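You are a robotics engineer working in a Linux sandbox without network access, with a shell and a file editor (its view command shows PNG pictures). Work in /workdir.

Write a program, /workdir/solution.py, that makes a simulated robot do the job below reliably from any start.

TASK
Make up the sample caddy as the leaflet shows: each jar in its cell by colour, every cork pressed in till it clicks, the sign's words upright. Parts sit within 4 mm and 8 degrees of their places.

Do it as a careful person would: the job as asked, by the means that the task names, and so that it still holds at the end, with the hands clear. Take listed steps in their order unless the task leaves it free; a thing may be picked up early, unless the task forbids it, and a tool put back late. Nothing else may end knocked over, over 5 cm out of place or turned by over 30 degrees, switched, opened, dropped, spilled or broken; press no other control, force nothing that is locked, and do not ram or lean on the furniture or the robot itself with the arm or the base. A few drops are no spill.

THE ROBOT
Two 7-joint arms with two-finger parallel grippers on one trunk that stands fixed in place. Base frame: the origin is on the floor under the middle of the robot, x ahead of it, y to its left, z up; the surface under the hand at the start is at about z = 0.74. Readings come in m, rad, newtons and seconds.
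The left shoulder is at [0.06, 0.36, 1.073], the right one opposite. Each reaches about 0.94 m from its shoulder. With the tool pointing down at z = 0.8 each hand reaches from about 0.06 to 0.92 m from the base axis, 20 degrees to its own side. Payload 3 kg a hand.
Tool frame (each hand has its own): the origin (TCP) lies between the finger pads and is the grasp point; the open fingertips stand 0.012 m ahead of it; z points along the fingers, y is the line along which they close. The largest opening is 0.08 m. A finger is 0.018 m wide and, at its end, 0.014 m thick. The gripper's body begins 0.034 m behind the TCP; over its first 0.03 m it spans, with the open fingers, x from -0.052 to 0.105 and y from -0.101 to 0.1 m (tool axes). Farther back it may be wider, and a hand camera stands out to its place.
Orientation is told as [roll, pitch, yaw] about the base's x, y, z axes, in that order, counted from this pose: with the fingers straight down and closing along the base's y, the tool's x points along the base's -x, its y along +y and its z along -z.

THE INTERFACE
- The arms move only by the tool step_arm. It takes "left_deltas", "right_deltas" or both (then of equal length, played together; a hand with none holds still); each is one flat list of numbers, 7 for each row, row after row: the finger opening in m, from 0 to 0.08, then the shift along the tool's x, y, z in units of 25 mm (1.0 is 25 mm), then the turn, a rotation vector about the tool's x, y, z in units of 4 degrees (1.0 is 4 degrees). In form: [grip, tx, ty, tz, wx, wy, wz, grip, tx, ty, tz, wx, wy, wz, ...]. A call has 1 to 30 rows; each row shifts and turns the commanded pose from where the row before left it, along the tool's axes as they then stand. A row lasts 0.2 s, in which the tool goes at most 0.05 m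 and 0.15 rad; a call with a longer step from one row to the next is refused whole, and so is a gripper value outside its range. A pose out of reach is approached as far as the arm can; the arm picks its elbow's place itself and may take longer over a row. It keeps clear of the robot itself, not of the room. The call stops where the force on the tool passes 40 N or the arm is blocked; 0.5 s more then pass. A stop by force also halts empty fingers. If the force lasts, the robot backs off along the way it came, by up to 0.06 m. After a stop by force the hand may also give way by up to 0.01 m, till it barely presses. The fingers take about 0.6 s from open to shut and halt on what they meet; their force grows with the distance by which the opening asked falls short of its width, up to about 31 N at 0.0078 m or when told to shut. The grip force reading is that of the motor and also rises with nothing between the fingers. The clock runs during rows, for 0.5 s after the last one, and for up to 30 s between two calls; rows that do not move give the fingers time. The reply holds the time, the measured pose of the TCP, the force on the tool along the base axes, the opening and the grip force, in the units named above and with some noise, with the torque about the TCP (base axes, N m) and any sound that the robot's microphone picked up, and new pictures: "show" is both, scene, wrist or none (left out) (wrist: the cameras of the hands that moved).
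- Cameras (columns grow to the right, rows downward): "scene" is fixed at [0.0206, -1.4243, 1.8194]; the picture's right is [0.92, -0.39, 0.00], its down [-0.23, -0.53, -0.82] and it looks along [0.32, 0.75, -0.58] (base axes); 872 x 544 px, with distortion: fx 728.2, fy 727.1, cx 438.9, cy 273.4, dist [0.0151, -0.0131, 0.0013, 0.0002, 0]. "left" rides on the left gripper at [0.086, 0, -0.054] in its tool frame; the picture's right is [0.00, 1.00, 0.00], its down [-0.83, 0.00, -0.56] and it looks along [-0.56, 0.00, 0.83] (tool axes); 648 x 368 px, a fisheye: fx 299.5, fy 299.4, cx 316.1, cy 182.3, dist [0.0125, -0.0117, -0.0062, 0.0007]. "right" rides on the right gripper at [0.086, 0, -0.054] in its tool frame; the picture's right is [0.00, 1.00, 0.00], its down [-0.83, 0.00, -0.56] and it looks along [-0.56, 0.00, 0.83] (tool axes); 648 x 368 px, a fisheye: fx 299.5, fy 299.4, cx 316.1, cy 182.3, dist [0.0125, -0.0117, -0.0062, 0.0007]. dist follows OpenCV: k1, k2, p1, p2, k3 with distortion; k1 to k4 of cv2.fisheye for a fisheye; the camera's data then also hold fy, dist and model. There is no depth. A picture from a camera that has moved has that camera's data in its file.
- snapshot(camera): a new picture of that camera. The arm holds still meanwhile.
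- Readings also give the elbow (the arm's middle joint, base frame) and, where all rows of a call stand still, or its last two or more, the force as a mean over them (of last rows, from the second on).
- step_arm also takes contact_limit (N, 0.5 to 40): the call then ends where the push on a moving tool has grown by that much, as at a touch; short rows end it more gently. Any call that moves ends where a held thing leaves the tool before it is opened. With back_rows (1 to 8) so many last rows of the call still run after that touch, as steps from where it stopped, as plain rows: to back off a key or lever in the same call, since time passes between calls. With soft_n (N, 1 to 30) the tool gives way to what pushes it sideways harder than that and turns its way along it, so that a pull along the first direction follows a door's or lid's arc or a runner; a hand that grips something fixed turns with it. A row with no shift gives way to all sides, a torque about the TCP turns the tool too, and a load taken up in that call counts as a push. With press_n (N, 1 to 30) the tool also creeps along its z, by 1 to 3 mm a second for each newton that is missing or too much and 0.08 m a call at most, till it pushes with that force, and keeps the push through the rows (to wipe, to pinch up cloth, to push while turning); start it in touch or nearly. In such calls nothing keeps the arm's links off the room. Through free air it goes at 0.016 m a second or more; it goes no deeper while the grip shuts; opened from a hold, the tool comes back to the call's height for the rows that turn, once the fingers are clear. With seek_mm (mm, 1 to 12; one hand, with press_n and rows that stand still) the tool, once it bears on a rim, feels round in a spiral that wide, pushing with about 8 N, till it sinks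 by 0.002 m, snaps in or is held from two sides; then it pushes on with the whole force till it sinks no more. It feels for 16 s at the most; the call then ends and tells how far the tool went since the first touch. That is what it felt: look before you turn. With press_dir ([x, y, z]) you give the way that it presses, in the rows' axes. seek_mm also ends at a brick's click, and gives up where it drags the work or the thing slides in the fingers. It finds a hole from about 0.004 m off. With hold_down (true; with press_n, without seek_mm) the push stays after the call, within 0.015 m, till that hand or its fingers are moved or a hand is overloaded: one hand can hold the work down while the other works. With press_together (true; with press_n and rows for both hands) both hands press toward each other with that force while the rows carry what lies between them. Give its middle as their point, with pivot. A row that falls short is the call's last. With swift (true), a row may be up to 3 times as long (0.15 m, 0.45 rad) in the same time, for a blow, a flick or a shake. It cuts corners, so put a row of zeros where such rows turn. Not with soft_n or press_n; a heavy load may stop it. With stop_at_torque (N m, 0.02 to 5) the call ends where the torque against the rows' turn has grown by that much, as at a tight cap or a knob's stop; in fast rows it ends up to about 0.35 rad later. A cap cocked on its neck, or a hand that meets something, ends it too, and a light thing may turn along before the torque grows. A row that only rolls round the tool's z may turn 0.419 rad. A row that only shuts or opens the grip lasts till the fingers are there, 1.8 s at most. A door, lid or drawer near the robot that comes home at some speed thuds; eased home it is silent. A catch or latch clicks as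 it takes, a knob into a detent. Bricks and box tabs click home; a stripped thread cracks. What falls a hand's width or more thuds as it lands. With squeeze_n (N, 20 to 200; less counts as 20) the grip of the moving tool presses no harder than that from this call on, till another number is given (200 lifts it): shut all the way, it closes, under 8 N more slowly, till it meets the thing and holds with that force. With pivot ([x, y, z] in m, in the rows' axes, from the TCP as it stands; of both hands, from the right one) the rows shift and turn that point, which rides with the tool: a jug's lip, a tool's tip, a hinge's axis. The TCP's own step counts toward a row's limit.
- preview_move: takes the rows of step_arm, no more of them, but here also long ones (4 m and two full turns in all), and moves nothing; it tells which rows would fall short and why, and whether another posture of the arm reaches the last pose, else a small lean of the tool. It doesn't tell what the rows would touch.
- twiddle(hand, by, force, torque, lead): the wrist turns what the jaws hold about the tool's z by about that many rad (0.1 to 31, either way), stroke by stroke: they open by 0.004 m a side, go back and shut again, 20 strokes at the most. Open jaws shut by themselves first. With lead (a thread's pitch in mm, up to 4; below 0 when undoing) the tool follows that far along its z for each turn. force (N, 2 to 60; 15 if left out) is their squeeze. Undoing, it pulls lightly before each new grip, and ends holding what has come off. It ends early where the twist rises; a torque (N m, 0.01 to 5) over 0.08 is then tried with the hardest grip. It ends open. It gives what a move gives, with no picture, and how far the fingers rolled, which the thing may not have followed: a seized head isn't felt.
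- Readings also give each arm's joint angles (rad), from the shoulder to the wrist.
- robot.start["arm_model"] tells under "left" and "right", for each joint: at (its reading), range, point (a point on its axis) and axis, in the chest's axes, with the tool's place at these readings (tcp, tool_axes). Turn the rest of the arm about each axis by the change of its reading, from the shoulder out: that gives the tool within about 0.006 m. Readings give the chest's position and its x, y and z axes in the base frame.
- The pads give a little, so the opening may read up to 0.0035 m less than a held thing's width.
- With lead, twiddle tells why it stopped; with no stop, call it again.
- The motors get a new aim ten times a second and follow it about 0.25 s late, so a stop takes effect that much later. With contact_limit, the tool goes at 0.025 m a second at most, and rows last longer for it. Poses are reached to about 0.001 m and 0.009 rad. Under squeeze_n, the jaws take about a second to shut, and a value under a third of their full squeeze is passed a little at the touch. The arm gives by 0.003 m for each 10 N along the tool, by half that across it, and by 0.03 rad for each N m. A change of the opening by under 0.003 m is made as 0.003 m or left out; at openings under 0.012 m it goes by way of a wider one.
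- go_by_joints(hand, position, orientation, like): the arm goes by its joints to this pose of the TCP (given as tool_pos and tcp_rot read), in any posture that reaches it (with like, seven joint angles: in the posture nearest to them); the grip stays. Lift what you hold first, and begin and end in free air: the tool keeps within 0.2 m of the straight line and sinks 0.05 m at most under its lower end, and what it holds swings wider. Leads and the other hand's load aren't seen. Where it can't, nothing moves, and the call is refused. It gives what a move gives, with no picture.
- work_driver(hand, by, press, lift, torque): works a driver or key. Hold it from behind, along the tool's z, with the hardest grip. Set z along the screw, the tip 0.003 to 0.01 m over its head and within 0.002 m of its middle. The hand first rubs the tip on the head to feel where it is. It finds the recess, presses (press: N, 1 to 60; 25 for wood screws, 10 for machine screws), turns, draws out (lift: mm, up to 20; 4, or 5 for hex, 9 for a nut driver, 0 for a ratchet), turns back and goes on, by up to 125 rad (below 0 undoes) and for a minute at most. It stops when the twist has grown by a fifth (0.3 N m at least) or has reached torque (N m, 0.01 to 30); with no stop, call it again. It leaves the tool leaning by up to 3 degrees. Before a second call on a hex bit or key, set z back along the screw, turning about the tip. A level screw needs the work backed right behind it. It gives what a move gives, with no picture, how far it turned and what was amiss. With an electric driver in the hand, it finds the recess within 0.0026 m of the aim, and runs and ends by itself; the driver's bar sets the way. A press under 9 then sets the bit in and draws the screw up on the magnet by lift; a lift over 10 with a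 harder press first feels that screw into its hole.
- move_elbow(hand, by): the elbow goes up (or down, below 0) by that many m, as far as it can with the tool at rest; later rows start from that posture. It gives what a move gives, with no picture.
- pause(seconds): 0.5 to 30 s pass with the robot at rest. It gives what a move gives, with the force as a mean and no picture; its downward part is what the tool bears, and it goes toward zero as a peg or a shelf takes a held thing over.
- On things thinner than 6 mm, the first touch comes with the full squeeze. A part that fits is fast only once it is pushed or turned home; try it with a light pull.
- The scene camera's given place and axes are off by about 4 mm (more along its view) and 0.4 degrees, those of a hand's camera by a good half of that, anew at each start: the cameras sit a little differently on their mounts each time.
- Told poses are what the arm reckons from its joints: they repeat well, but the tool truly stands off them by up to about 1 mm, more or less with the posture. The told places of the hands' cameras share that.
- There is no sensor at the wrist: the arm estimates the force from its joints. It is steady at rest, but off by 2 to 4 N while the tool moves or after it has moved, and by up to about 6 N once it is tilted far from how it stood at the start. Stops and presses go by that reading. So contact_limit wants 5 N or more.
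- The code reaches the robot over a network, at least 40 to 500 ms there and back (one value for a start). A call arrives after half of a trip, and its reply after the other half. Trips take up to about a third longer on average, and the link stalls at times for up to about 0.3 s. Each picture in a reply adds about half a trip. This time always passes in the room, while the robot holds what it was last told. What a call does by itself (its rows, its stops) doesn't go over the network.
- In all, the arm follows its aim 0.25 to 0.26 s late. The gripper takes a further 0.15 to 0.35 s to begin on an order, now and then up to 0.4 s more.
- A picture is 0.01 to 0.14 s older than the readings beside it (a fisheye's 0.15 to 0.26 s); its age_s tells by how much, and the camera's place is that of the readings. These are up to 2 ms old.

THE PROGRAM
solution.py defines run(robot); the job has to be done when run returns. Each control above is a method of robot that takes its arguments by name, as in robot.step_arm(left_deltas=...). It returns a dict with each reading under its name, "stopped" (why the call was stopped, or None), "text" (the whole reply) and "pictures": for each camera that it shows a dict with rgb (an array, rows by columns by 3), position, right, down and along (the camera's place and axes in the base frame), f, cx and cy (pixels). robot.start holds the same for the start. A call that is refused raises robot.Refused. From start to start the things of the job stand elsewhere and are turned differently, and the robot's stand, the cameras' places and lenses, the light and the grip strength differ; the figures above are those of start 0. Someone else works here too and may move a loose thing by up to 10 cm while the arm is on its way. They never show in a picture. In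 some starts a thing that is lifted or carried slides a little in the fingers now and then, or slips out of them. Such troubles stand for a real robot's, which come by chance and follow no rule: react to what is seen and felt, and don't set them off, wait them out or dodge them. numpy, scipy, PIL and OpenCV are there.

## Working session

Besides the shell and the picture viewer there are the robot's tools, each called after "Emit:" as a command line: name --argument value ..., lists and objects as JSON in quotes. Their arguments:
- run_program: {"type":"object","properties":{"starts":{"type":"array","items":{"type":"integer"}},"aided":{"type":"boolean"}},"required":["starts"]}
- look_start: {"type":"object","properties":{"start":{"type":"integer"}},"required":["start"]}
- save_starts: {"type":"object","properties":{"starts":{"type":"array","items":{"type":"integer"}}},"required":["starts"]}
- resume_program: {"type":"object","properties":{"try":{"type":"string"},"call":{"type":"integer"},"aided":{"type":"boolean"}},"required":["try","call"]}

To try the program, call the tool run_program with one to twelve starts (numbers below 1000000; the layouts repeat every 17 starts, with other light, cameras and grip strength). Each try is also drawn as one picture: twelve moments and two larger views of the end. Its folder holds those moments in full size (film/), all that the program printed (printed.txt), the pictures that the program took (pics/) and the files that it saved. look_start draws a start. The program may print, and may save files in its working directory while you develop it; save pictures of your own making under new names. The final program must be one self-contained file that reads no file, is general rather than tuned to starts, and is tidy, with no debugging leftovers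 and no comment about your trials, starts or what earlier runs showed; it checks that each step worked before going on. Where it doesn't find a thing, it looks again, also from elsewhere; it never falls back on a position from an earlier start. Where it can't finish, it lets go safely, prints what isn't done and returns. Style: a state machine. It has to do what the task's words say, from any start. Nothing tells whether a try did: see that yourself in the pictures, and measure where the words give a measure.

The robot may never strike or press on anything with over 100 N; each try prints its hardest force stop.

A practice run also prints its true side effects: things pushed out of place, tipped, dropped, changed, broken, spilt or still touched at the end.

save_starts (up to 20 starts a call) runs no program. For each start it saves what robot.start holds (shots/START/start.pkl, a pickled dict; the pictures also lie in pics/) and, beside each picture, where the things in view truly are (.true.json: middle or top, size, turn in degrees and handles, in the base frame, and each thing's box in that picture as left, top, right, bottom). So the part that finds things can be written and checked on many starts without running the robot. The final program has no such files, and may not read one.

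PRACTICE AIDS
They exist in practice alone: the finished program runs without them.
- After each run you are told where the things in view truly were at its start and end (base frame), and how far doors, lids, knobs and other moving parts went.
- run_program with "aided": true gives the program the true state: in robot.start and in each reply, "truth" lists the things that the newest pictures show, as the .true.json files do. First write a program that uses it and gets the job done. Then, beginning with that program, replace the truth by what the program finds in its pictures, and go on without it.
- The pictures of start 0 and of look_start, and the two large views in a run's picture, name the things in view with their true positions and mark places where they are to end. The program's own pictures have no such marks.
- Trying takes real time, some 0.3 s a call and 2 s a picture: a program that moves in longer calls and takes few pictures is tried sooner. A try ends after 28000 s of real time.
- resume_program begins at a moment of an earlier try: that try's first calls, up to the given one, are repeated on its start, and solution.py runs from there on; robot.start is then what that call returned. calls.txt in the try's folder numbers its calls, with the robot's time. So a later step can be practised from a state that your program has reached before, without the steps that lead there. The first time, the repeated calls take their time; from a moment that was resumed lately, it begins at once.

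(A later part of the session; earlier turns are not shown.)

View /workdir/v/a.png

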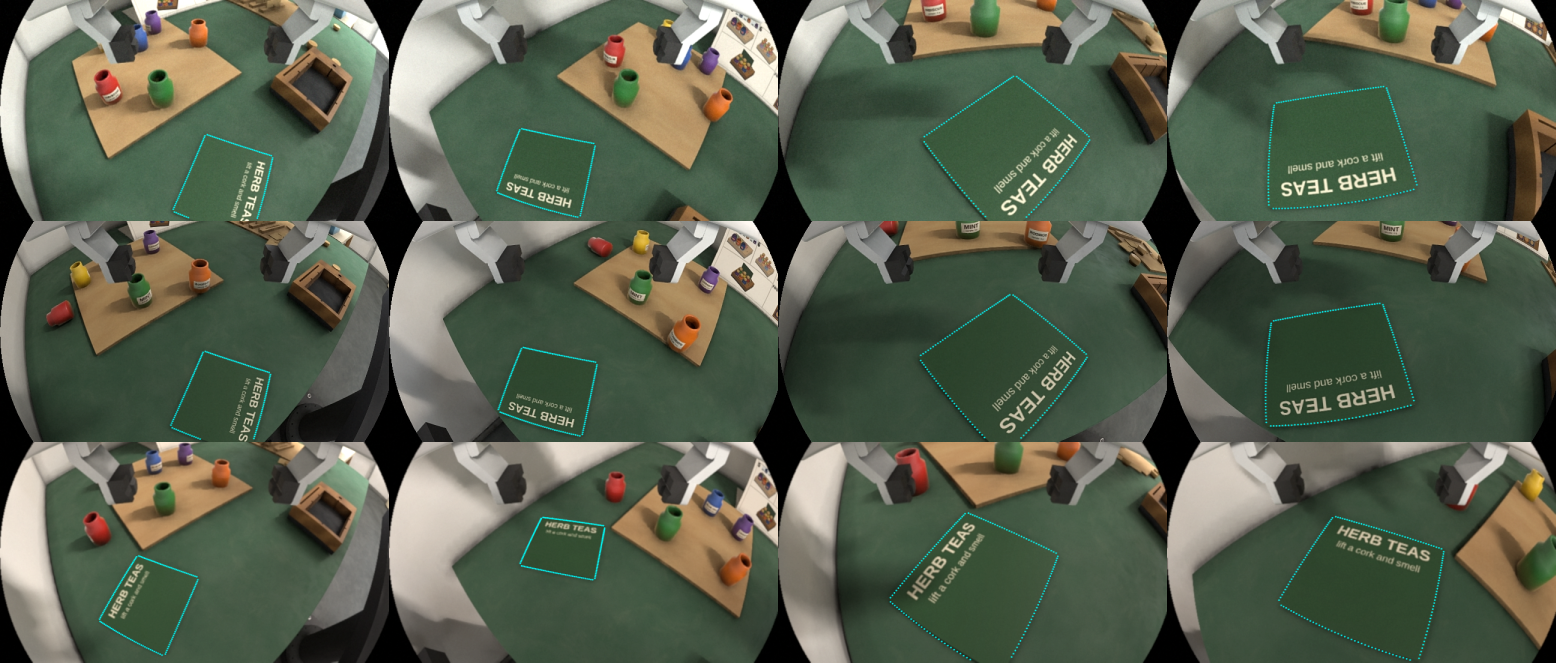

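```bash
cd /workdir; wc -l src/*.py; cat src/a_geom.py src/b_shapes.py src/c_parts.py
```

```text
   110 src/a_geom.py
   149 src/b_shapes.py
   104 src/c_parts.py
   241 src/d_vision.py
   216 src/e_find.py
   313 src/f_arm.py
   108 src/g_plan.py
   153 src/h_scene.py
   410 src/i_worker.py
   383 src/j_job.py
  2187 total
"""Makes up the sample caddy as the leaflet shows it.

The job is a state machine (class Job): survey the table, bring the caddy within reach
of both arms, then put in the dividers, the jars, the corks, the spoon and the sign.
Things are found by laying their known edges over the pictures of the hand cameras.
Poses are 4 x 4 matrices in the base frame; lengths are in m, angles in degrees unless
they belong to a rotation vector or a joint.
"""
import collections
import contextlib
import copy
import enum
import functools
import itertools
import math

import cv2
import numpy as np
from scipy.optimize import minimize
from scipy.spatial.transform import Rotation

cv2.setNumThreads(1)


# ------------------------------------------------------------------ poses

X, Y, Z = np.eye(3)


def unit(vectors):
    vectors = np.asarray(vectors, float)
    return vectors / (np.linalg.norm(vectors, axis=-1, keepdims=True) + 1e-12)


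def rotation(vector):
    return cv2.Rodrigues(np.asarray(vector, float))[0]


def rotation_vector(matrix):
    return Rotation.from_matrix(matrix).as_rotvec()


def frame(position=(0, 0, 0), axes=np.eye(3)):
    pose = np.eye(4)
    pose[:3, :3], pose[:3, 3] = axes, position
    return pose


def shift(x, y, z):
    return frame((x, y, z))


def turn(axis, degrees):
    return frame(axes=rotation(np.asarray(axis) * math.radians(degrees)))


def inverse(pose):
    return frame(-pose[:3, :3].T @ pose[:3, 3], pose[:3, :3].T)


def apply(pose, points):
    return np.asarray(points, float) @ pose[:3, :3].T + pose[:3, 3]


def origin(pose):
    return pose[:3, 3]


def moved(pose, offset):
    return frame(origin(pose) + offset, pose[:3, :3])


def placed(pose, position):
    return frame(position, pose[:3, :3])


def levelled(pose, height):
    """The pose set flat at a height."""
    return shift(*origin(pose)[:2], height) @ turn(Z, heading(pose[:3, 0]))


def swing_between(a, b):
    """The least turn that takes one direction to another."""
    return turn(unit(np.cross(a, b)), angle(a, b))


def heading(vector):
    return math.degrees(math.atan2(vector[1], vector[0]))


def angle(a, b):
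    return math.degrees(math.acos(np.clip(unit(a) @ unit(b), -1, 1)))


def wrapped(degrees):
    return (degrees + 180) % 360 - 180


def grid(reach, step):
    """Offsets that fill a box of the given half sizes."""
    lines = [np.arange(-round(r / step), round(r / step) + 1) * step for r in reach]
    return np.stack(np.meshgrid(*lines, indexing="ij"), -1).reshape(-1, 3)


def tool_pose(position, yaw=0.0, lean=0.0, toward=0.0):
    """The fingers point down, turned by yaw, their tips then swung toward a heading."""
    swing = turn(Z, toward) @ turn(Y, -lean) @ turn(Z, -toward)
    return placed(swing @ turn(Z, yaw) @ turn(Y, 180), position)


# ------------------------------------------------------------------ shapes

def box(xs, ys, zs):
    return np.array([sorted(xs), sorted(ys), sorted(zs)], float).T


def path(*corners):
    return list(zip(corners, corners[1:]))


def rectangle(xs, ys, z):
    (x0, x1), (y0, y1) = xs, ys
    return path((x0, y0, z), (x1, y0, z), (x1, y1, z), (x0, y1, z), (x0, y0, z))


def box_edges(solid):
    """The top rim and the upright edges of a box that stands on something."""
    xs, ys, (bottom, top) = solid.T
    return rectangle(xs, ys, top) + [((x, y, bottom), (x, y, top)) for x in xs for y in ys]


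def circle(x, y, z, radius):
    return path(*[(x + radius * math.cos(a), y + radius * math.sin(a), z)
                  for a in np.linspace(0, 2 * math.pi, 17)])


def along_lines(lines, step):
    """Points spread over straight lines, and the direction of the line at each."""
    points, directions = [np.zeros((0, 3))], [np.zeros((0, 3))]
    for start, end in np.array(lines, float).reshape(-1, 2, 3):
        count = max(1, round(np.linalg.norm(end - start) / step))
        points.append(start + np.outer(np.arange(1, count + 1) / (count + 1), end - start))
        directions.append(np.tile(unit(end - start), (count, 1)))
    return np.vstack(points), np.vstack(directions)


class Blocks:
    """A shape made of boxes, with the straight edges that show in a picture."""

    def __init__(self, boxes, lines=(), step=0.005):
        self.boxes = np.array(boxes)
        self.points, self.directions = along_lines(lines, step)
        low, high = self.boxes[:, 0].min(0), self.boxes[:, 1].max(0)
        self.centre, self.radius = (low + high) / 2, np.linalg.norm(high - low) / 2

    def skin(self):
        wires = sum((box_edges(b) + rectangle(*b.T[:2], b[0, 2]) for b in self.boxes), [])
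        return np.vstack([along_lines(wires, 0.012)[0], [start for start, _ in wires]])

    def outline(self, eye):
        shown = ~self.hides(self.points, eye, -0.0002)
        return self.points[shown], self.directions[shown]

    def hides(self, points, eye, margin):
        rays = (eye - points)[:, None] + 1e-12
        low = (self.boxes[:, 0] - margin - points[:, None]) / rays
        high = (self.boxes[:, 1] + margin - points[:, None]) / rays
        enter, leave = np.minimum(low, high).max(2), np.maximum(low, high).min(2)
        return ((enter < leave) & (leave > 0) & (leave < 1)).any(1)

    def distance(self, points):
        out = np.maximum(self.boxes[:, 0] - points[:, None], points[:, None] - self.boxes[:, 1])
        return (np.linalg.norm(np.maximum(out, 0), axis=2) + np.minimum(out.max(2), 0)).min(1)


class Plate(Blocks):
    """A thin plate that stands on its long edge, along x; it shows its rim, or edge-on both faces.

    `marks` are lines on its faces that tell its top from its foot.
    """

    def __init__(self, length, height, marks, bevel=0.0):
        self.length, self.height, self.marks = length, height, along_lines(marks, 0.003)[0]
        super().__init__([box((-length / 2, length / 2), (-0.0015, 0.0015), (0, height))])
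        self.centre = np.array([0, 0, height / 2])
        rim = path(*[(x * length / 2, 0, z * height)
                     for x, z in ((-1, 0), (1, 0), (1, 1), (-1, 1), (-1, 0))])
        self.points, self.directions = along_lines(rim, 0.003)
        self.normals = np.cross(Y, self.directions)
        self.corners = Blocks(self.boxes, [((x, 0.001, max(z, bevel)), (x, -0.001, max(z, bevel)))
                                           for (x, _, z), _ in rim], 0.0002)

    def outline(self, eye):
        side = 0.0015 * Y * np.sign(eye[1])
        facing = ((eye - self.points) * self.normals).sum(1, keepdims=True) > 0
        points = self.points + np.where(facing, -side, side)
        if abs(eye[1]) > 0.01:
            return points, self.directions
        facing = facing[:, 0]
        corners, across = self.corners.outline(eye)
        return (np.vstack([self.points[facing] + 0.0015 * Y, self.points[facing] - 0.0015 * Y, corners]),
                np.vstack([self.directions[facing]] * 2 + [across]))


class Lathe:
    """A round shape about z, given by its profile and the rings (radius, height) that show."""

    def __init__(self, profile, rings, step=0.003):
        self.radii, self.heights = np.array(profile, float).T
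        self.height, self.width = self.heights[-1], 2 * self.radii.max()
        self.centre = np.array([0, 0, self.height / 2])
        self.radius = math.hypot(self.height, self.width) / 2
        flank, slope = along_lines(path(*[(r, 0, z) for r, z in profile]), step)
        steep = slope[:, 2] > 0.6
        self.flank, self.slope = flank[steep], slope[steep]
        spots = np.array([(r, z, a) for r, z in rings
                          for a in np.arange(0, 2 * math.pi - 1e-6, 2 * math.pi / round(5 * r / step))])
        r, z, a = spots.T
        self.points = np.c_[r * np.cos(a), r * np.sin(a), z]
        self.directions = np.c_[-np.sin(a), np.cos(a), 0 * a]
        self.skin = np.array([start for r, z in profile for start, _ in circle(0, 0, z, r)])

    def outline(self, eye):
        (r, _, z), (dr, _, dz) = self.flank.T, self.slope.T
        cosine = (r + dr / dz * (eye[2] - z)) / (math.hypot(eye[0], eye[1]) + 1e-9)
        r, z, dr, dz, cosine = (np.tile(v[abs(cosine) < 0.9], 2) for v in (r, z, dr, dz, cosine))
        a = math.atan2(eye[1], eye[0]) + np.arccos(cosine) * np.repeat([1, -1], len(r) // 2)
        points = np.vstack([self.points, np.c_[r * np.cos(a), r * np.sin(a), z]])
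        directions = np.vstack([self.directions, np.c_[dr * np.cos(a), dr * np.sin(a), dz]])
        shown = ~self.hides(points, eye, -0.0003)
        return points[shown], directions[shown]

    def hides(self, points, eye, margin):
        rays = unit(eye - points)
        nearest = ((self.centre - points) * rays).sum(1, keepdims=True)
        steps = np.maximum(nearest - self.radius, 0) + self.radius * np.linspace(0.04, 2, 20)
        probes = points[:, None] + steps[..., None] * rays[:, None]
        return (self.distance(probes) < margin).any(1)

    def distance(self, points):
        z = points[..., 2]
        out = np.hypot(points[..., 0], points[..., 1]) - np.interp(z, self.heights, self.radii)
        beyond = np.maximum(-z, z - self.height)
        return np.where((out > 0) & (beyond > 0), np.hypot(out, beyond), np.maximum(out, beyond))


def gap(body, others):
    """The least distance between a (shape, pose) pair and other such pairs, 0.05 m at most."""
    shape, pose = body
    least = 0.05
    for other, other_pose in others:
        relative = inverse(pose) @ other_pose
        if shape.distance(apply(relative, other.centre)[None])[0] < other.radius + least:
            least = min(least, shape.distance(apply(relative, other.skin)).min(),
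                        other.distance(apply(inverse(relative), shape.skin)).min())
    return least


# ------------------------------------------------------------------ the things of the job

TABLE = 0.740
BOARD = 0.748

# The caddy's frame lies on the table under its middle: x toward the spoon, y toward the sign.
CADDY_FLOOR, CADDY_TOP = 0.014, 0.044
CAVITY_X, CAVITY_Y = (-0.088, 0.056), (-0.055, 0.040)
CAVITY_MIDDLE = (-0.016, -0.0075)
CELL_PITCH = 0.049
SLOT_MIDDLE = (-0.016, 0.056)
SPOON_HOLE = (0.080, -0.0075)

# The leaflet's view from above: (column from the spoon's end, row from the sign's side).
CELLS = {"red": (0, 0), "yellow": (1, 0), "green": (2, 0),
         "blue": (0, 1), "orange": (1, 1), "purple": (2, 1)}

LEAFLET_LEAN = 28
TABLE_COLOUR = (60, 81, 66)

# Middle and half width of the hue in degrees, then the ranges of saturation and value.
COLOURS = {
    "red": (1, 12, (0.50, 1), (0.12, 1)),
    "orange": (23, 8, (0.68, 1), (0.25, 1)),
    "yellow": (49, 10, (0.62, 1), (0.20, 1)),
    "green": (118, 22, (0.39, 1), (0.10, 1)),
    "blue": (222, 18, (0.35, 1), (0.12, 1)),
    "purple": (277, 28, (0.22, 1), (0.10, 1)),
    "tan": (34, 12, (0.20, 0.66), (0.25, 1)),
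    "wood": (29, 14, (0.28, 0.8), (0.10, 1)),
    "table": (137, 40, (0.13, 0.45), (0.08, 1)),
    "white": (0, 180, (0, 0.2), (0.3, 1)),
    "dark": (0, 180, (0, 0.35), (0, 0.22)),
}


def caddy_shape():
    xs, ys, up = (-0.098, 0.098), (-0.065, 0.065), (0, CADDY_TOP)
    walls = [box(xs, ys, (0, CADDY_FLOOR))]
    walls += [box(xs, pair, up) for pair in zip(ys, CAVITY_Y)]
    walls += [box(pair, ys, up) for pair in zip(xs, CAVITY_X)]
    (x, y), half = SLOT_MIDDLE, np.array([-1, 1])
    lines = rectangle(xs, ys, CADDY_TOP) + rectangle(CAVITY_X, CAVITY_Y, CADDY_TOP)
    lines += rectangle(x + 0.0655 * half, y + 0.0019 * half, CADDY_TOP)
    lines += rectangle(CAVITY_X, CAVITY_Y, CADDY_FLOOR) + circle(*SPOON_HOLE, CADDY_TOP, 0.0055)
    return Blocks(walls, lines)


def rack_shape():
    """The rack's frame lies on its board under the sign, with the axes of the plates."""
    rails = [box((-0.083, 0.083), (y - 0.009, y + 0.009), (0, height))
             for y, height in ((0, 0.025), (-0.045, 0.012), (-0.09, 0.012), (-0.135, 0.012))]
    solids = rails + [box((0.133, 0.167), (-0.067, -0.033), (0, 0.025))]
    board = box((-0.10, 0.20), (-0.305, 0.025), (TABLE - BOARD, 0))
    return Blocks(solids + [board], sum(map(box_edges, solids + [board]), []), 0.008)


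def leaflet_shape():
    """The sheet's rim, its printed border and the easel's foot; the frame leans with it, at its lower left corner."""
    lines = [((0, y, 0), apply(turn(Y, -LEAFLET_LEAN), (0.12, y, 0))) for y in (0, -0.42)]
    for inset in (0, 0.01):
        lines += path((0, -inset, 0.3), (0, -inset, inset), (0, inset - 0.42, inset), (0, inset - 0.42, 0.3))
    return Blocks([box((0, 0.25), (-0.42, 0), (0, 0.42))], lines, 0.008)


@functools.lru_cache(maxsize=None)
def hand_shape(opening_mm):
    """The fingers, the gripper's body, its camera and the wrist, in the tool frame."""
    solids = [box((-0.034, 0.034), (-0.103, 0.103), (-0.11, -0.034)),
              box((0.034, 0.105), (-0.02, 0.02), (-0.08, -0.036)),
              box((-0.052, 0.052), (-0.052, 0.052), (-0.26, -0.055))]
    for side in (-1, 1):
        for across, zs in (((0, 0.0145), (-0.007, 0.012)), ((0.004, 0.023), (-0.014, -0.003)),
                           ((0.010, 0.036), (-0.034, -0.011))):
            solids.append(box((-0.009, 0.009), side * (np.add(across, opening_mm / 2000)), zs))
    return Blocks(solids)


CADDY = caddy_shape()
RACK = rack_shape()
JAR_BOARD = Blocks([RACK.boxes[-1]], box_edges(RACK.boxes[-1]), 0.008)
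LEAFLET = leaflet_shape()
LONG_DIVIDER = Plate(0.151, 0.040, [((x, 0, 0.019), (x, 0, 0.038)) for x in (-CELL_PITCH / 2, CELL_PITCH / 2)], 0.002)
SHORT_DIVIDER = Plate(0.102, 0.040, [((0, 0, 0.002), (0, 0, 0.021))], 0.002)
DIVIDERS = (LONG_DIVIDER, SHORT_DIVIDER)
SIGN = Plate(0.130, 0.115, [((-0.048, 0, z), (0.048, 0, z)) for z in (0.093, 0.101)])
JAR = Lathe([(0.0198, 0), (0.0213, 0.002), (0.0213, 0.0405), (0.0155, 0.0465), (0.0155, 0.060)],
            [(0.0208, 0.0005), (0.0155, 0.060), (0.0123, 0.060)])
CORK = Lathe([(0.0112, 0), (0.012, 0.009), (0.016, 0.0091), (0.016, 0.0215), (0.0147, 0.023)],
             [(0.0112, 0), (0.0158, 0.0091), (0.0155, 0.0225)], 0.0025)
SPOON = Lathe([(0.002, 0), (0.005, 0.004), (0.005, 0.075), (0.012, 0.085), (0.012, 0.099), (0.003, 0.109)],
              [(0.003, 0.001)])
ON_JAR = shift(0, 0, 0.051)
FINGERTIPS = 0.012
PLATE_WIDTHS = (0.001, 0.005)

# The leans from upright at which round things come to rest.
TILTS = {JAR: (0, 20, 90), CORK: (0, 20, 62, 92, 180)}

# How near to its seat the hand takes a part at most, and how near shows that the part has gone in.
DEPTHS = {LONG_DIVIDER: (0.0, 0.010), SHORT_DIVIDER: (0.016, 0.019), JAR: (-0.001, 0.012),
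          CORK: (0.0, 0.0055), SPOON: (-0.002, 0.005), SIGN: (-0.002, 0.005)}
```

```bash
cd /workdir; cat src/d_vision.py src/e_find.py
```

```text
# ------------------------------------------------------------------ seeing

def sample(image, pixels, method=cv2.INTER_LINEAR):
    """An image's values at pixels given as an array of rows by columns by two."""
    return cv2.remap(image, np.ascontiguousarray(pixels, np.float32), None, method)


def white_balance(picture):
    """The gains that give the table top, which fills much of the picture, its known colour."""
    pixels = cv2.blur(np.asarray(picture["rgb"], np.float32), (5, 5))[::4, ::4].reshape(-1, 3)
    casts = np.log(pixels[(pixels[:, 1] > 25) & (pixels[:, 1] < 170)] / TABLE_COLOUR + 0.01)
    casts -= casts[:, 1:2]
    cast = np.zeros(3)
    for reach in (0.18, 0.12, 0.08, 0.06):
        alike = np.linalg.norm(casts - cast, axis=1) < reach
        cast = np.median(casts[alike], axis=0) if alike.sum() > 100 else cast
    return np.exp(-cast).astype(np.float32)


class View:
    """One picture of a hand camera. `blockers` are the (shape, pose) pairs of the hands and their loads."""

    def __init__(self, picture, mount, gains, blockers):
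        self.picture, self.rgb, self.gains = picture, np.asarray(picture["rgb"]), gains
        axes = Rotation.from_matrix(np.array([picture[k] for k in ("right", "down", "along")]).T)
        self.told = frame(picture["position"], axes.as_matrix())
        self.camera = self.told @ mount
        self.focal = np.array([picture["f"], picture["fy"]])
        self.middle = np.array([picture["cx"], picture["cy"]])
        self.distortion = picture["dist"]
        self.blockers = blockers

    @property
    def eye(self):
        return origin(self.camera)

    def shrunk(self, point, pixel=0.001):
        """The picture with pixels of a given size at a point; rounded edges look crisp in it."""
        scale = min(1.0, np.linalg.norm(point - self.eye) / (pixel * self.focal[0]))
        (f, fy), (cx, cy) = self.focal * scale, (self.middle + 0.5) * scale - 0.5
        rgb = cv2.resize(self.rgb, None, fx=scale, fy=scale, interpolation=cv2.INTER_AREA)
        return View(dict(self.picture, rgb=rgb, f=f, fy=fy, cx=cx, cy=cy),
                    inverse(self.told) @ self.camera, self.gains, self.blockers)

    def project(self, points):
        local = (points - self.eye) @ self.camera[:3, :3]
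        out = np.hypot(local[..., 0], local[..., 1]) + 1e-12
        off_axis = np.minimum(np.arctan2(out, local[..., 2]), 1.3)
        bent = off_axis * np.polyval([*self.distortion[::-1], 1], off_axis ** 2)
        return local[..., :2] * (bent / out)[..., None] * self.focal + self.middle

    def linearised(self, points):
        """The pixels of points, and how they move with a shift (point, base axis, pixel axis)."""
        pixels = self.project(points[:, None] + np.vstack([np.zeros(3), 1e-4 * np.eye(3)]))
        return pixels[:, 0], (pixels[:, 1:] - pixels[:, :1]) / 1e-4

    def shows(self, points, others=(), own=None):
        """Which points lie in the lens's circle with no hand or other thing before them."""
        half = np.array(self.rgb.shape[1::-1]) / 2
        off = self.project(points) - half
        shown = (abs(off) < half - 4).all(1) & (np.linalg.norm(off, axis=1) < 0.93 * half[0])
        blockers = [(shape, pose) for shape, pose in self.blockers if shape is not own]
        for things, margin in ((blockers, 0.002), (others, 0.0)):
            for shape, pose in things:
                if shown.any():
                    back = inverse(pose)
                    shown[shown] = ~shape.hides(apply(back, points[shown]), apply(back, self.eye), margin)
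        return shown

    def edges_of(self, shape, pose, others=()):
        """The shape's visible edge points, with pixels, pixel shifts and normals in the picture."""
        points, directions = shape.outline(apply(inverse(pose), self.eye))
        points, directions = apply(pose, points), directions @ pose[:3, :3].T
        shown = self.shows(points, others, shape)
        pixels, shifts = self.linearised(points[shown])
        along = unit(np.einsum("pa,pab->pb", directions[shown], shifts))
        return points[shown], pixels, shifts, np.c_[-along[:, 1], along[:, 0]]

    def smooth(self):
        return cv2.GaussianBlur(self.rgb * self.gains, (0, 0), 0.7)

    def edge_field(self):
        """Cosine and sine of twice the gradient's direction, fading where the picture is flat."""
        light = np.log(self.smooth + 25)
        dx, dy = (cv2.Sobel(light, -1, *order, scale=1 / 8) for order in ((1, 0), (0, 1)))
        tensor = np.dstack([(dx * dx).sum(2), (dy * dy).sum(2), (dx * dy).sum(2)])
        xx, yy, xy = cv2.split(cv2.GaussianBlur(tensor, (0, 0), 0.7))
        return np.dstack([xx - yy, 2 * xy]) / (xx + yy + 0.018 ** 2)[..., None]

    def has_colour(self, points, colour):
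        middle, width, saturation, value = COLOURS[colour]
        found = sample(self.smooth, self.project(points)) / 255
        h, s, v = cv2.split(cv2.cvtColor(found, cv2.COLOR_RGB2HSV))
        return ((abs(wrapped(h - middle)) <= width) & (s >= saturation[0]) & (s <= saturation[1])
                & (v >= value[0]) & (v <= value[1]))

    def edge_strength(self, points):
        strength = cv2.GaussianBlur(np.linalg.norm(self.edge_field, axis=2), (0, 0), 2)
        return sample(strength, self.project(points))

    def nearest_edges(self, pixels, normals, reach):
        """How far along its normal the picture's edge lies from each pixel, and its contrast."""
        steps = np.arange(-reach - 1.5, reach + 1.6, 0.25)
        profile = sample(self.smooth, pixels[:, None] + normals[:, None] * steps[:, None], cv2.INTER_CUBIC)
        contrast = np.linalg.norm(profile[:, 6:] - profile[:, :-6], axis=2)
        before, here, after = contrast[:, :-2], contrast[:, 1:-1], contrast[:, 2:]
        steps = steps[4:-4]
        merit = np.sqrt(here) * np.exp(-0.5 * (steps / reach) ** 2) * (here >= before) * (here > after)
        pick = np.arange(len(pixels)), merit.argmax(1)
        bend = np.minimum(before[pick] - 2 * here[pick] + after[pick], -1e-6)
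        return steps[pick[1]] + 0.125 * (before[pick] - after[pick]) / bend, here[pick] * (merit[pick] > 0)


def match(shape, pose, views, offsets=np.zeros((1, 3)), others=()):
    """How well the pictures show the shape's edges, from 0 to 1, for each offset of the pose."""
    total, count = np.zeros(len(offsets)), 0
    for view in views:
        _, pixels, shifts, normals = view.edges_of(shape, pose, others)
        if len(pixels):
            spots = pixels + (offsets @ shifts.transpose(1, 0, 2).reshape(3, -1)).reshape(len(offsets), -1, 2)
            wanted = np.c_[normals[:, 0] ** 2 - normals[:, 1] ** 2, 2 * normals.prod(1)]
            total += sample(view.edge_field, spots).reshape(len(offsets), -1) @ wanted.ravel()
            count += len(pixels)
    return total / (count + 10)


def search(shape, poses, views, offsets, others=()):
    """The best (match, pose) among the poses, each tried at all the offsets."""
    best = -1.0, poses[0]
    for pose in poses:
        scores = match(shape, pose, views, offsets, others)
        if scores.max() > best[0]:
            best = scores.max(), moved(pose, offsets[scores.argmax()])
    return best


def edge_equations(shape, pose, view, others, reach):
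    """Points, pixel misses and the misses' gradients, weighted against stray edges."""
    points, pixels, shifts, normals = view.edges_of(shape, pose, others)
    if not len(points):
        return points, np.zeros(0), points
    miss, contrast = view.nearest_edges(pixels, normals, reach)
    weight = np.clip(contrast / 25 - 0.15, 0, 1) / np.sqrt(1 + (miss / (0.3 * reach)) ** 2) / reach
    return points, miss * weight, np.einsum("pab,pb->pa", shifts, normals) * weight[:, None]


def turned(shape, pose, axis, degrees):
    middle = frame(apply(pose, shape.centre))
    return middle @ turn(axis, degrees) @ inverse(middle) @ pose


def twisted(pose, about, twist):
    """The pose after a shift and a turn that are given in the frame `about`."""
    return about @ frame(twist[:3], rotation(twist[3:])) @ inverse(about) @ pose


def twist_rows(points, gradients, about):
    axes = about[:3, :3]
    return np.hstack([gradients @ axes, np.cross(points - origin(about), gradients) @ axes])


def fit(shape, pose, views, freedom, axes=np.eye(3), others=(), reaches=(4, 3, 2, 2, 1.5, 1.5)):
    """Lays the shape's edges on those of the pictures.

    `freedom` tells how far the shape may shift along and turn about `axes`.
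    """
    spread = np.r_[freedom[:3], np.radians(freedom[3:])]
    start, gone = pose, np.zeros(6)
    about = frame(apply(pose, shape.centre), axes)
    for reach in reaches:
        points, misses, gradients = (np.concatenate(part) for part in zip(
            *(edge_equations(shape, pose, view, others, reach) for view in views)))
        rows = twist_rows(points, gradients, about) * spread
        gone += np.linalg.solve(rows.T @ rows + np.eye(6), rows.T @ misses - gone)
        pose = twisted(start, about, gone * spread)
    return pose


def fit_mount(shape, pose, views):
    """How a camera sits off its told place, from its pictures of one shape that lies flat."""
    spread = np.r_[0.004, 0.004, 0, 0, 0, 0.05, [0.003] * 3, [0.005] * 3]
    start, about, gone = pose, frame(origin(pose)), np.zeros(12)
    for view in views:
        view.camera = view.told
    poses = [turned(shape, pose, Z, degrees) for degrees in (-1, 0, 1)]
    offsets = [origin(search(shape, poses, [view], grid([0.009] * 3, 0.001))[1]) - origin(pose) for view in views]
    rows = np.vstack([np.c_[X, Y, -view.told[:3, :3]] for view in views])
    shifts = [0, 1, 6, 7, 8]
    gone[shifts] = np.linalg.lstsq(rows, np.concatenate(offsets), rcond=None)[0] / spread[shifts]
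    for reach in (6, 4, 3, 2, 2, 1.5, 1.5, 1.5):
        pose = twisted(start, about, (gone * spread)[:6])
        mount = twisted(np.eye(4), np.eye(4), (gone * spread)[6:])
        rows, misses = [], []
        for view in views:
            view.camera = view.told @ mount
            points, miss, gradients = edge_equations(shape, pose, view, (), reach)
            rows.append(np.hstack([twist_rows(points, gradients, about),
                                   -twist_rows(points, gradients, view.camera)]) * spread)
            misses.append(miss)
        rows = np.vstack(rows)
        gone += np.linalg.solve(rows.T @ rows + np.eye(12), rows.T @ np.concatenate(misses) - gone)
    return mount, pose


def ground_map(views, measure, height, area):
    """Spots 5 mm apart over an area (x0, x1, y0, y1), and a measure's mean over the pictures."""
    xs, ys = np.arange(*area[:2], 0.005), np.arange(*area[2:], 0.005)
    spots = np.stack(np.meshgrid(xs, ys, [height], indexing="ij"), -1)[:, :, 0]
    votes, weights = np.zeros(spots.shape[:2]), np.zeros(spots.shape[:2])
    for view in views:
        steepness = unit(view.eye - spots)[..., 2]
        weight = steepness ** 4 * (steepness > 0.55)
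        weight[weight > 0] *= view.shows(spots[weight > 0])
        votes += weight * measure(view, spots)
        weights += weight
    return spots, votes / (weights + 0.01)


def colour_map(views, colour, height, area):
    return ground_map(views, lambda view, spots: view.has_colour(spots, colour), height, area)


def peaks(spots, share, size, count, least):
    """The spots about which a patch of that size is richest, the best first."""
    share = cv2.GaussianBlur(share, (0, 0), size / 0.015)
    found = []
    while len(found) < count and share.max() > least:
        found.append(spots.reshape(-1, 3)[share.argmax()])
        share[np.linalg.norm(spots - found[-1], axis=2) < size] = 0
    return found


def best_views(views, point, count=3):
    """The pictures that show a point from nearest by."""
    around = point + grid((0.02, 0.02, 0), 0.02)
    merit = [view.shows(around).mean() / np.linalg.norm(view.eye - point) ** 2 for view in views]
    return [views[i] for i in np.argsort(merit)[::-1][:count] if merit[i] >= 0.3 * max(merit)]


# ------------------------------------------------------------------ finding things

FLAT = np.array([0.004, 0.004, 0, 0, 0, 3])
ROUND_MATCH = 0.48


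def best(findings):
    """The best of some (match, pose) pairs."""
    return max(findings, key=lambda each: each[0], default=(0.0, None))


def centred(shape, pose, spot):
    """The pose, shifted level so that the shape's middle comes over the spot."""
    return moved(pose, (spot - apply(pose, shape.centre)) * (1, 1, 0))


def settle(shape, pose, views, reach, turns=(0,), others=(), freedom=FLAT):
    """Looks for a shape that rests near a pose; gives (match, pose)."""
    poses = [turned(shape, pose, Z, degrees) for degrees in turns]
    offsets = grid((reach, reach, 0), np.clip(reach / 8, 0.001, 0.003))
    pose = fit(shape, search(shape, poses, views, offsets, others)[1], views, freedom, others=others)
    return match(shape, pose, views, others=others)[0], pose


def scan(shape, pose, views):
    """Looks for a flat-lying shape that has been pushed away from a pose."""
    offsets = grid((0.03, 0.03, 0), 0.003)
    rough = best(search(shape, [moved(turned(shape, pose, Z, degrees), tile) for degrees in range(-30, 31, 5)],
                        views, offsets) for tile in grid((0.12, 0.12, 0), 0.06) if np.linalg.norm(tile) < 0.15)
    return settle(shape, rough[1], views, 0.004, (-2, 0, 2))


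def find_caddy(views, area):
    """The caddy is looked for about dark patches amid wood, which could be its floor."""
    spots, dark = colour_map(views, "dark", TABLE + CADDY_FLOOR, area)
    wood = cv2.GaussianBlur(colour_map(views, "wood", TABLE + CADDY_TOP, area)[1], (0, 0), 8)
    bare = colour_map(views, "table", TABLE + CADDY_FLOOR, area)[1]
    found = (0.0, None)
    for spot in peaks(spots, dark * wood * (1 - 0.7 * bare), 0.06, 6, 0.005):
        near = best_views(views, spot)
        poses = [shift(*spot[:2], TABLE) @ turn(Z, yaw) @ shift(*np.negative(CAVITY_MIDDLE), 0)
                 for yaw in range(0, 360, 5)]
        rough = search(CADDY, poses, near, grid((0.036, 0.036, 0), 0.003))[1]
        found = best([found, settle(CADDY, rough, near, 0.004, (-2, 0, 2))])
        if found[0] > 0.6:
            break
    return found


def find_boards(views, area):
    """The rack and the jars' board, each as (match, pose), from the large tan patches."""
    boards = []
    for spot in peaks(*colour_map(views, "tan", BOARD, area), 0.25, 2, 0.3):
        near = best_views(views, spot)
        facing = centred(JAR_BOARD, shift(*spot) @ turn(Z, -90), spot)
        score, pose = settle(JAR_BOARD, facing, near, 0.054, range(-30, 31, 3))
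        boards.append((settle(RACK, pose, near, 0.006, (-1, 0, 1)), (score, pose)))
    boards.sort(key=lambda each: each[1][0] - each[0][0])
    return best(rack for rack, _ in boards[:1]), best(board for _, board in boards[1:])


def find_table(views):
    """The part of the table that the job is on, as (x0, x1, y0, y1)."""
    spots, bare = colour_map(views, "table", TABLE, (0.30, 0.80, -0.75, 0.85))
    ys = spots[0, bare.mean(0) > 0.3, 1]
    return (0.24, 1.0, ys[0], ys[-1]) if len(ys) > 100 else None


def room_shape(area):
    """What the hands must keep off: the table and what stands at its ends."""
    right, left = area[2:]
    return Blocks([box((0.2, 1.3), (right, left), (0.6, TABLE)),
                   box((-0.6, 1.3), (left, left + 0.3), (0, 1.8)),
                   box((0.2, 1.3), (right - 0.5, right), (0.6, 0.86))])


def find_leaflet(views, area, behind, others):
    """The leaflet leans back on its easel; its foot is the white band beyond x = behind."""
    spots, white = colour_map(views, "white", TABLE + 0.004, (behind, behind + 0.06, area[2] + 0.1, area[3] - 0.1))
    band = (white > 0.5).sum(0) >= 2
    band &= np.convolve(band, np.ones(16))[:len(band)] > 10
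    if band.sum() < 12:
        return 0.0, None
    foot = np.median(spots[(white > 0.5).argmax(0)[band], 0, 0])
    corner = shift(foot, spots[0, band, 1].max(), TABLE)
    return settle(LEAFLET, corner @ turn(Y, LEAFLET_LEAN), views, 0.024, others=others)


def resting_poses(shape, tilt, ground=TABLE):
    """The ways in which a round thing may rest at a tilt."""
    poses = [turn(Z, yaw) @ turn(Y, tilt) for yaw in range(0, 360, 360 if tilt % 180 == 0 else 45 if tilt < 45 else 20)]
    return [moved(pose, Z * (ground - apply(pose, shape.skin)[:, 2].min())) for pose in poses]


def find_round(shape, spot, views, reach, others=(), grounds=(TABLE, BOARD)):
    """Looks for a jar or a cork about a spot, however it rests; leaning is taken as less likely."""
    small, offsets = [view.shrunk(spot) for view in views], grid((reach, reach, 0), 0.002)
    found = []
    for tilt, ground in itertools.product(TILTS[shape], grounds):
        rough = [search(shape, [centred(shape, pose, spot)], small, offsets, others)
                 for pose in resting_poses(shape, tilt, ground)]
        freedom = np.array([0.003, 0.003, 0.001] + [3 if tilt % 180 else 0.3] * 2 + [8])
        for _, pose in sorted(rough, key=lambda each: -each[0])[:2]:
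            pose = fit(shape, pose, small, freedom, others=others, reaches=(3, 2, 1.5))
            pose = search(shape, [pose], views, grid([0.001] * 3, 0.0005), others)[1]
            pose = fit(shape, pose, views, freedom, others=others, reaches=(3, 2, 1.5))
            found.append((match(shape, pose, views, others=others)[0] - 0.08 * (tilt == 20), pose))
    return best(found)


def find_jar(colour, views, area, others=()):
    """A jar is looked for about the patches of its colour."""
    found = (0.0, None)
    for spot in peaks(*colour_map(views, colour, TABLE + 0.035, area), 0.05, 6, 0.12):
        near = best_views(views, spot)
        score, pose = find_round(JAR, spot, near, 0.016, others)
        if colour_share(JAR, pose, near, colour) > 0.3:
            found = best([found, (score, pose)])
        if found[0] > 0.55:
            break
    return found


def colour_share(shape, pose, views, colour):
    """How much of a round thing's core has the colour in the pictures."""
    core = apply(pose, shape.centre + grid((shape.width / 3, shape.width / 3, shape.height / 2.5), 0.005))
    seen = np.concatenate([view.has_colour(core[None], colour)[0, view.shows(core)] for view in views])
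    return seen.sum() / (len(seen) + 1)


def find_corks(views, area, others=()):
    """Corks are looked for wherever the pictures are tan and not plain; the best come first."""
    height = TABLE + 0.017
    spots, tan = colour_map(views, "tan", height, area)
    busy = ground_map(views, View.edge_strength, height, area)[1]
    likely = (cv2.blur(tan, (3, 3)) > 0.5) & (cv2.blur(busy, (7, 7)) > 0.12)
    for shape, pose in others:
        likely[likely] = shape.distance(apply(inverse(pose), spots[likely] + 0.002 * Z)) > 0.008
    offsets = np.vstack([grid((0.02, 0.02, 0), 0.0025) + Z * lift for lift in (0, 0.008)])
    poses = resting_poses(CORK, 0) + resting_poses(CORK, 90)[::2]
    rough = []
    for row, column in np.unique(np.argwhere(likely) // 8, axis=0):
        spot = spots[0, 0] + np.array([8 * row + 3.5, 8 * column + 3.5, 0]) * 0.005
        rough.append(search(CORK, [centred(CORK, pose, spot) for pose in poses], best_views(views, spot), offsets, others))
    corks = []
    for score, pose in distinct(rough)[:12]:
        spot = apply(pose, CORK.centre)
        near = best_views(views, spot)
        score, pose = find_round(CORK, spot, near, 0.008, others)
        if colour_share(CORK, pose, near, "tan") > 0.5 and gap((CORK, pose), others) > -0.005:
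            corks.append((score, pose))
    return distinct(corks)


def distinct(corks):
    """Of (match, pose) pairs that overlap only the best is kept."""
    kept = []
    for score, pose in sorted(corks, key=lambda each: -each[0]):
        if all(np.linalg.norm(apply(pose, CORK.centre) - apply(other, CORK.centre)) > 0.028 for _, other in kept):
            kept.append((score, pose))
    return kept


def fallen_poses(shape):
    """The ways in which a plate or the spoon commonly lies: level on something, or leaning."""
    heights = (TABLE, BOARD, BOARD + 0.012, BOARD + 0.024, TABLE + CADDY_TOP + 0.003, TABLE + 0.087)
    if shape is SPOON:
        kinds = [(90, height - 0.007, 360) for height in heights] + [(60, TABLE, 360), (110, TABLE - 0.006, 360)]
    else:
        kinds = [(90, height, 180) for height in heights] + [(lean, TABLE + 0.006, 360) for lean in (72, 52, 30)]
        kinds += [(0, TABLE + 0.006, 180)]
    for lean, ground, turns in kinds:
        pose = turn(X, lean)
        pose = moved(pose, Z * (ground - apply(pose, shape.skin)[:, 2].min()))
        yield from (turn(Z, yaw) @ pose for yaw in range(0, turns, 6))


def marks_shown(shape, pose, views, others):
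    """How plainly the pictures show a plate's marks."""
    marks = apply(pose, shape.marks)
    seen = np.concatenate([view.edge_strength(marks[None])[0, view.shows(marks, others)] for view in views])
    return seen.sum() / (len(seen) + 1)


def fit_fallen(shape, pose, views, others):
    """Fits a plate or the spoon however it lies; gives (merit, pose), a plate with its top the right way and its y up."""
    freedom = np.array([0.003, 0.003, 0.003, 5, 5, 3])
    pose = fit(shape, pose, [view.shrunk(apply(pose, shape.centre), 0.002) for view in views], freedom, others=others)
    pose = fit(shape, pose, views, freedom / 2, others=others, reaches=(3, 2, 1.5))
    merit = match(shape, pose, views, others=others)[0] + 40 * min(0, gap((shape, pose), others) + 0.003)
    if shape is SPOON:
        return merit, pose
    ends = [pose, turned(shape, pose, pose[:3, 1], 180)]
    shown = [marks_shown(shape, each, views, others) for each in ends]
    pose = ends[np.argmax(shown)]
    return merit + 0.4 * (np.ptp(shown) - 0.4), pose @ turn(Z, 180 * (pose[2, 1] < 0))


def find_fallen(shape, spot, views, others):
    """Looks for a plate or the spoon that has fallen about a spot."""
    small, offsets = [view.shrunk(spot, 0.0025) for view in views], grid((0.033, 0.033, 0), 0.003)
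    rough = [search(shape, [centred(shape, pose, spot + tile)], small, offsets)
             for tile in grid((0.066, 0.066, 0), 0.066) for pose in fallen_poses(shape)]
    rough.sort(key=lambda each: -each[0])
    kept = []
    for _, pose in rough[:400]:
        if (gap((shape, pose), others) > -0.008 and len(kept) < 24
                and all(gap_between(shape, pose, other) > 0.006 for other in kept)):
            kept.append(pose)
    return best(fit_fallen(shape, pose, views, others) for pose in kept)


def gap_between(shape, pose, other):
    return shape.distance(apply(inverse(other) @ pose, shape.skin)).max()
```

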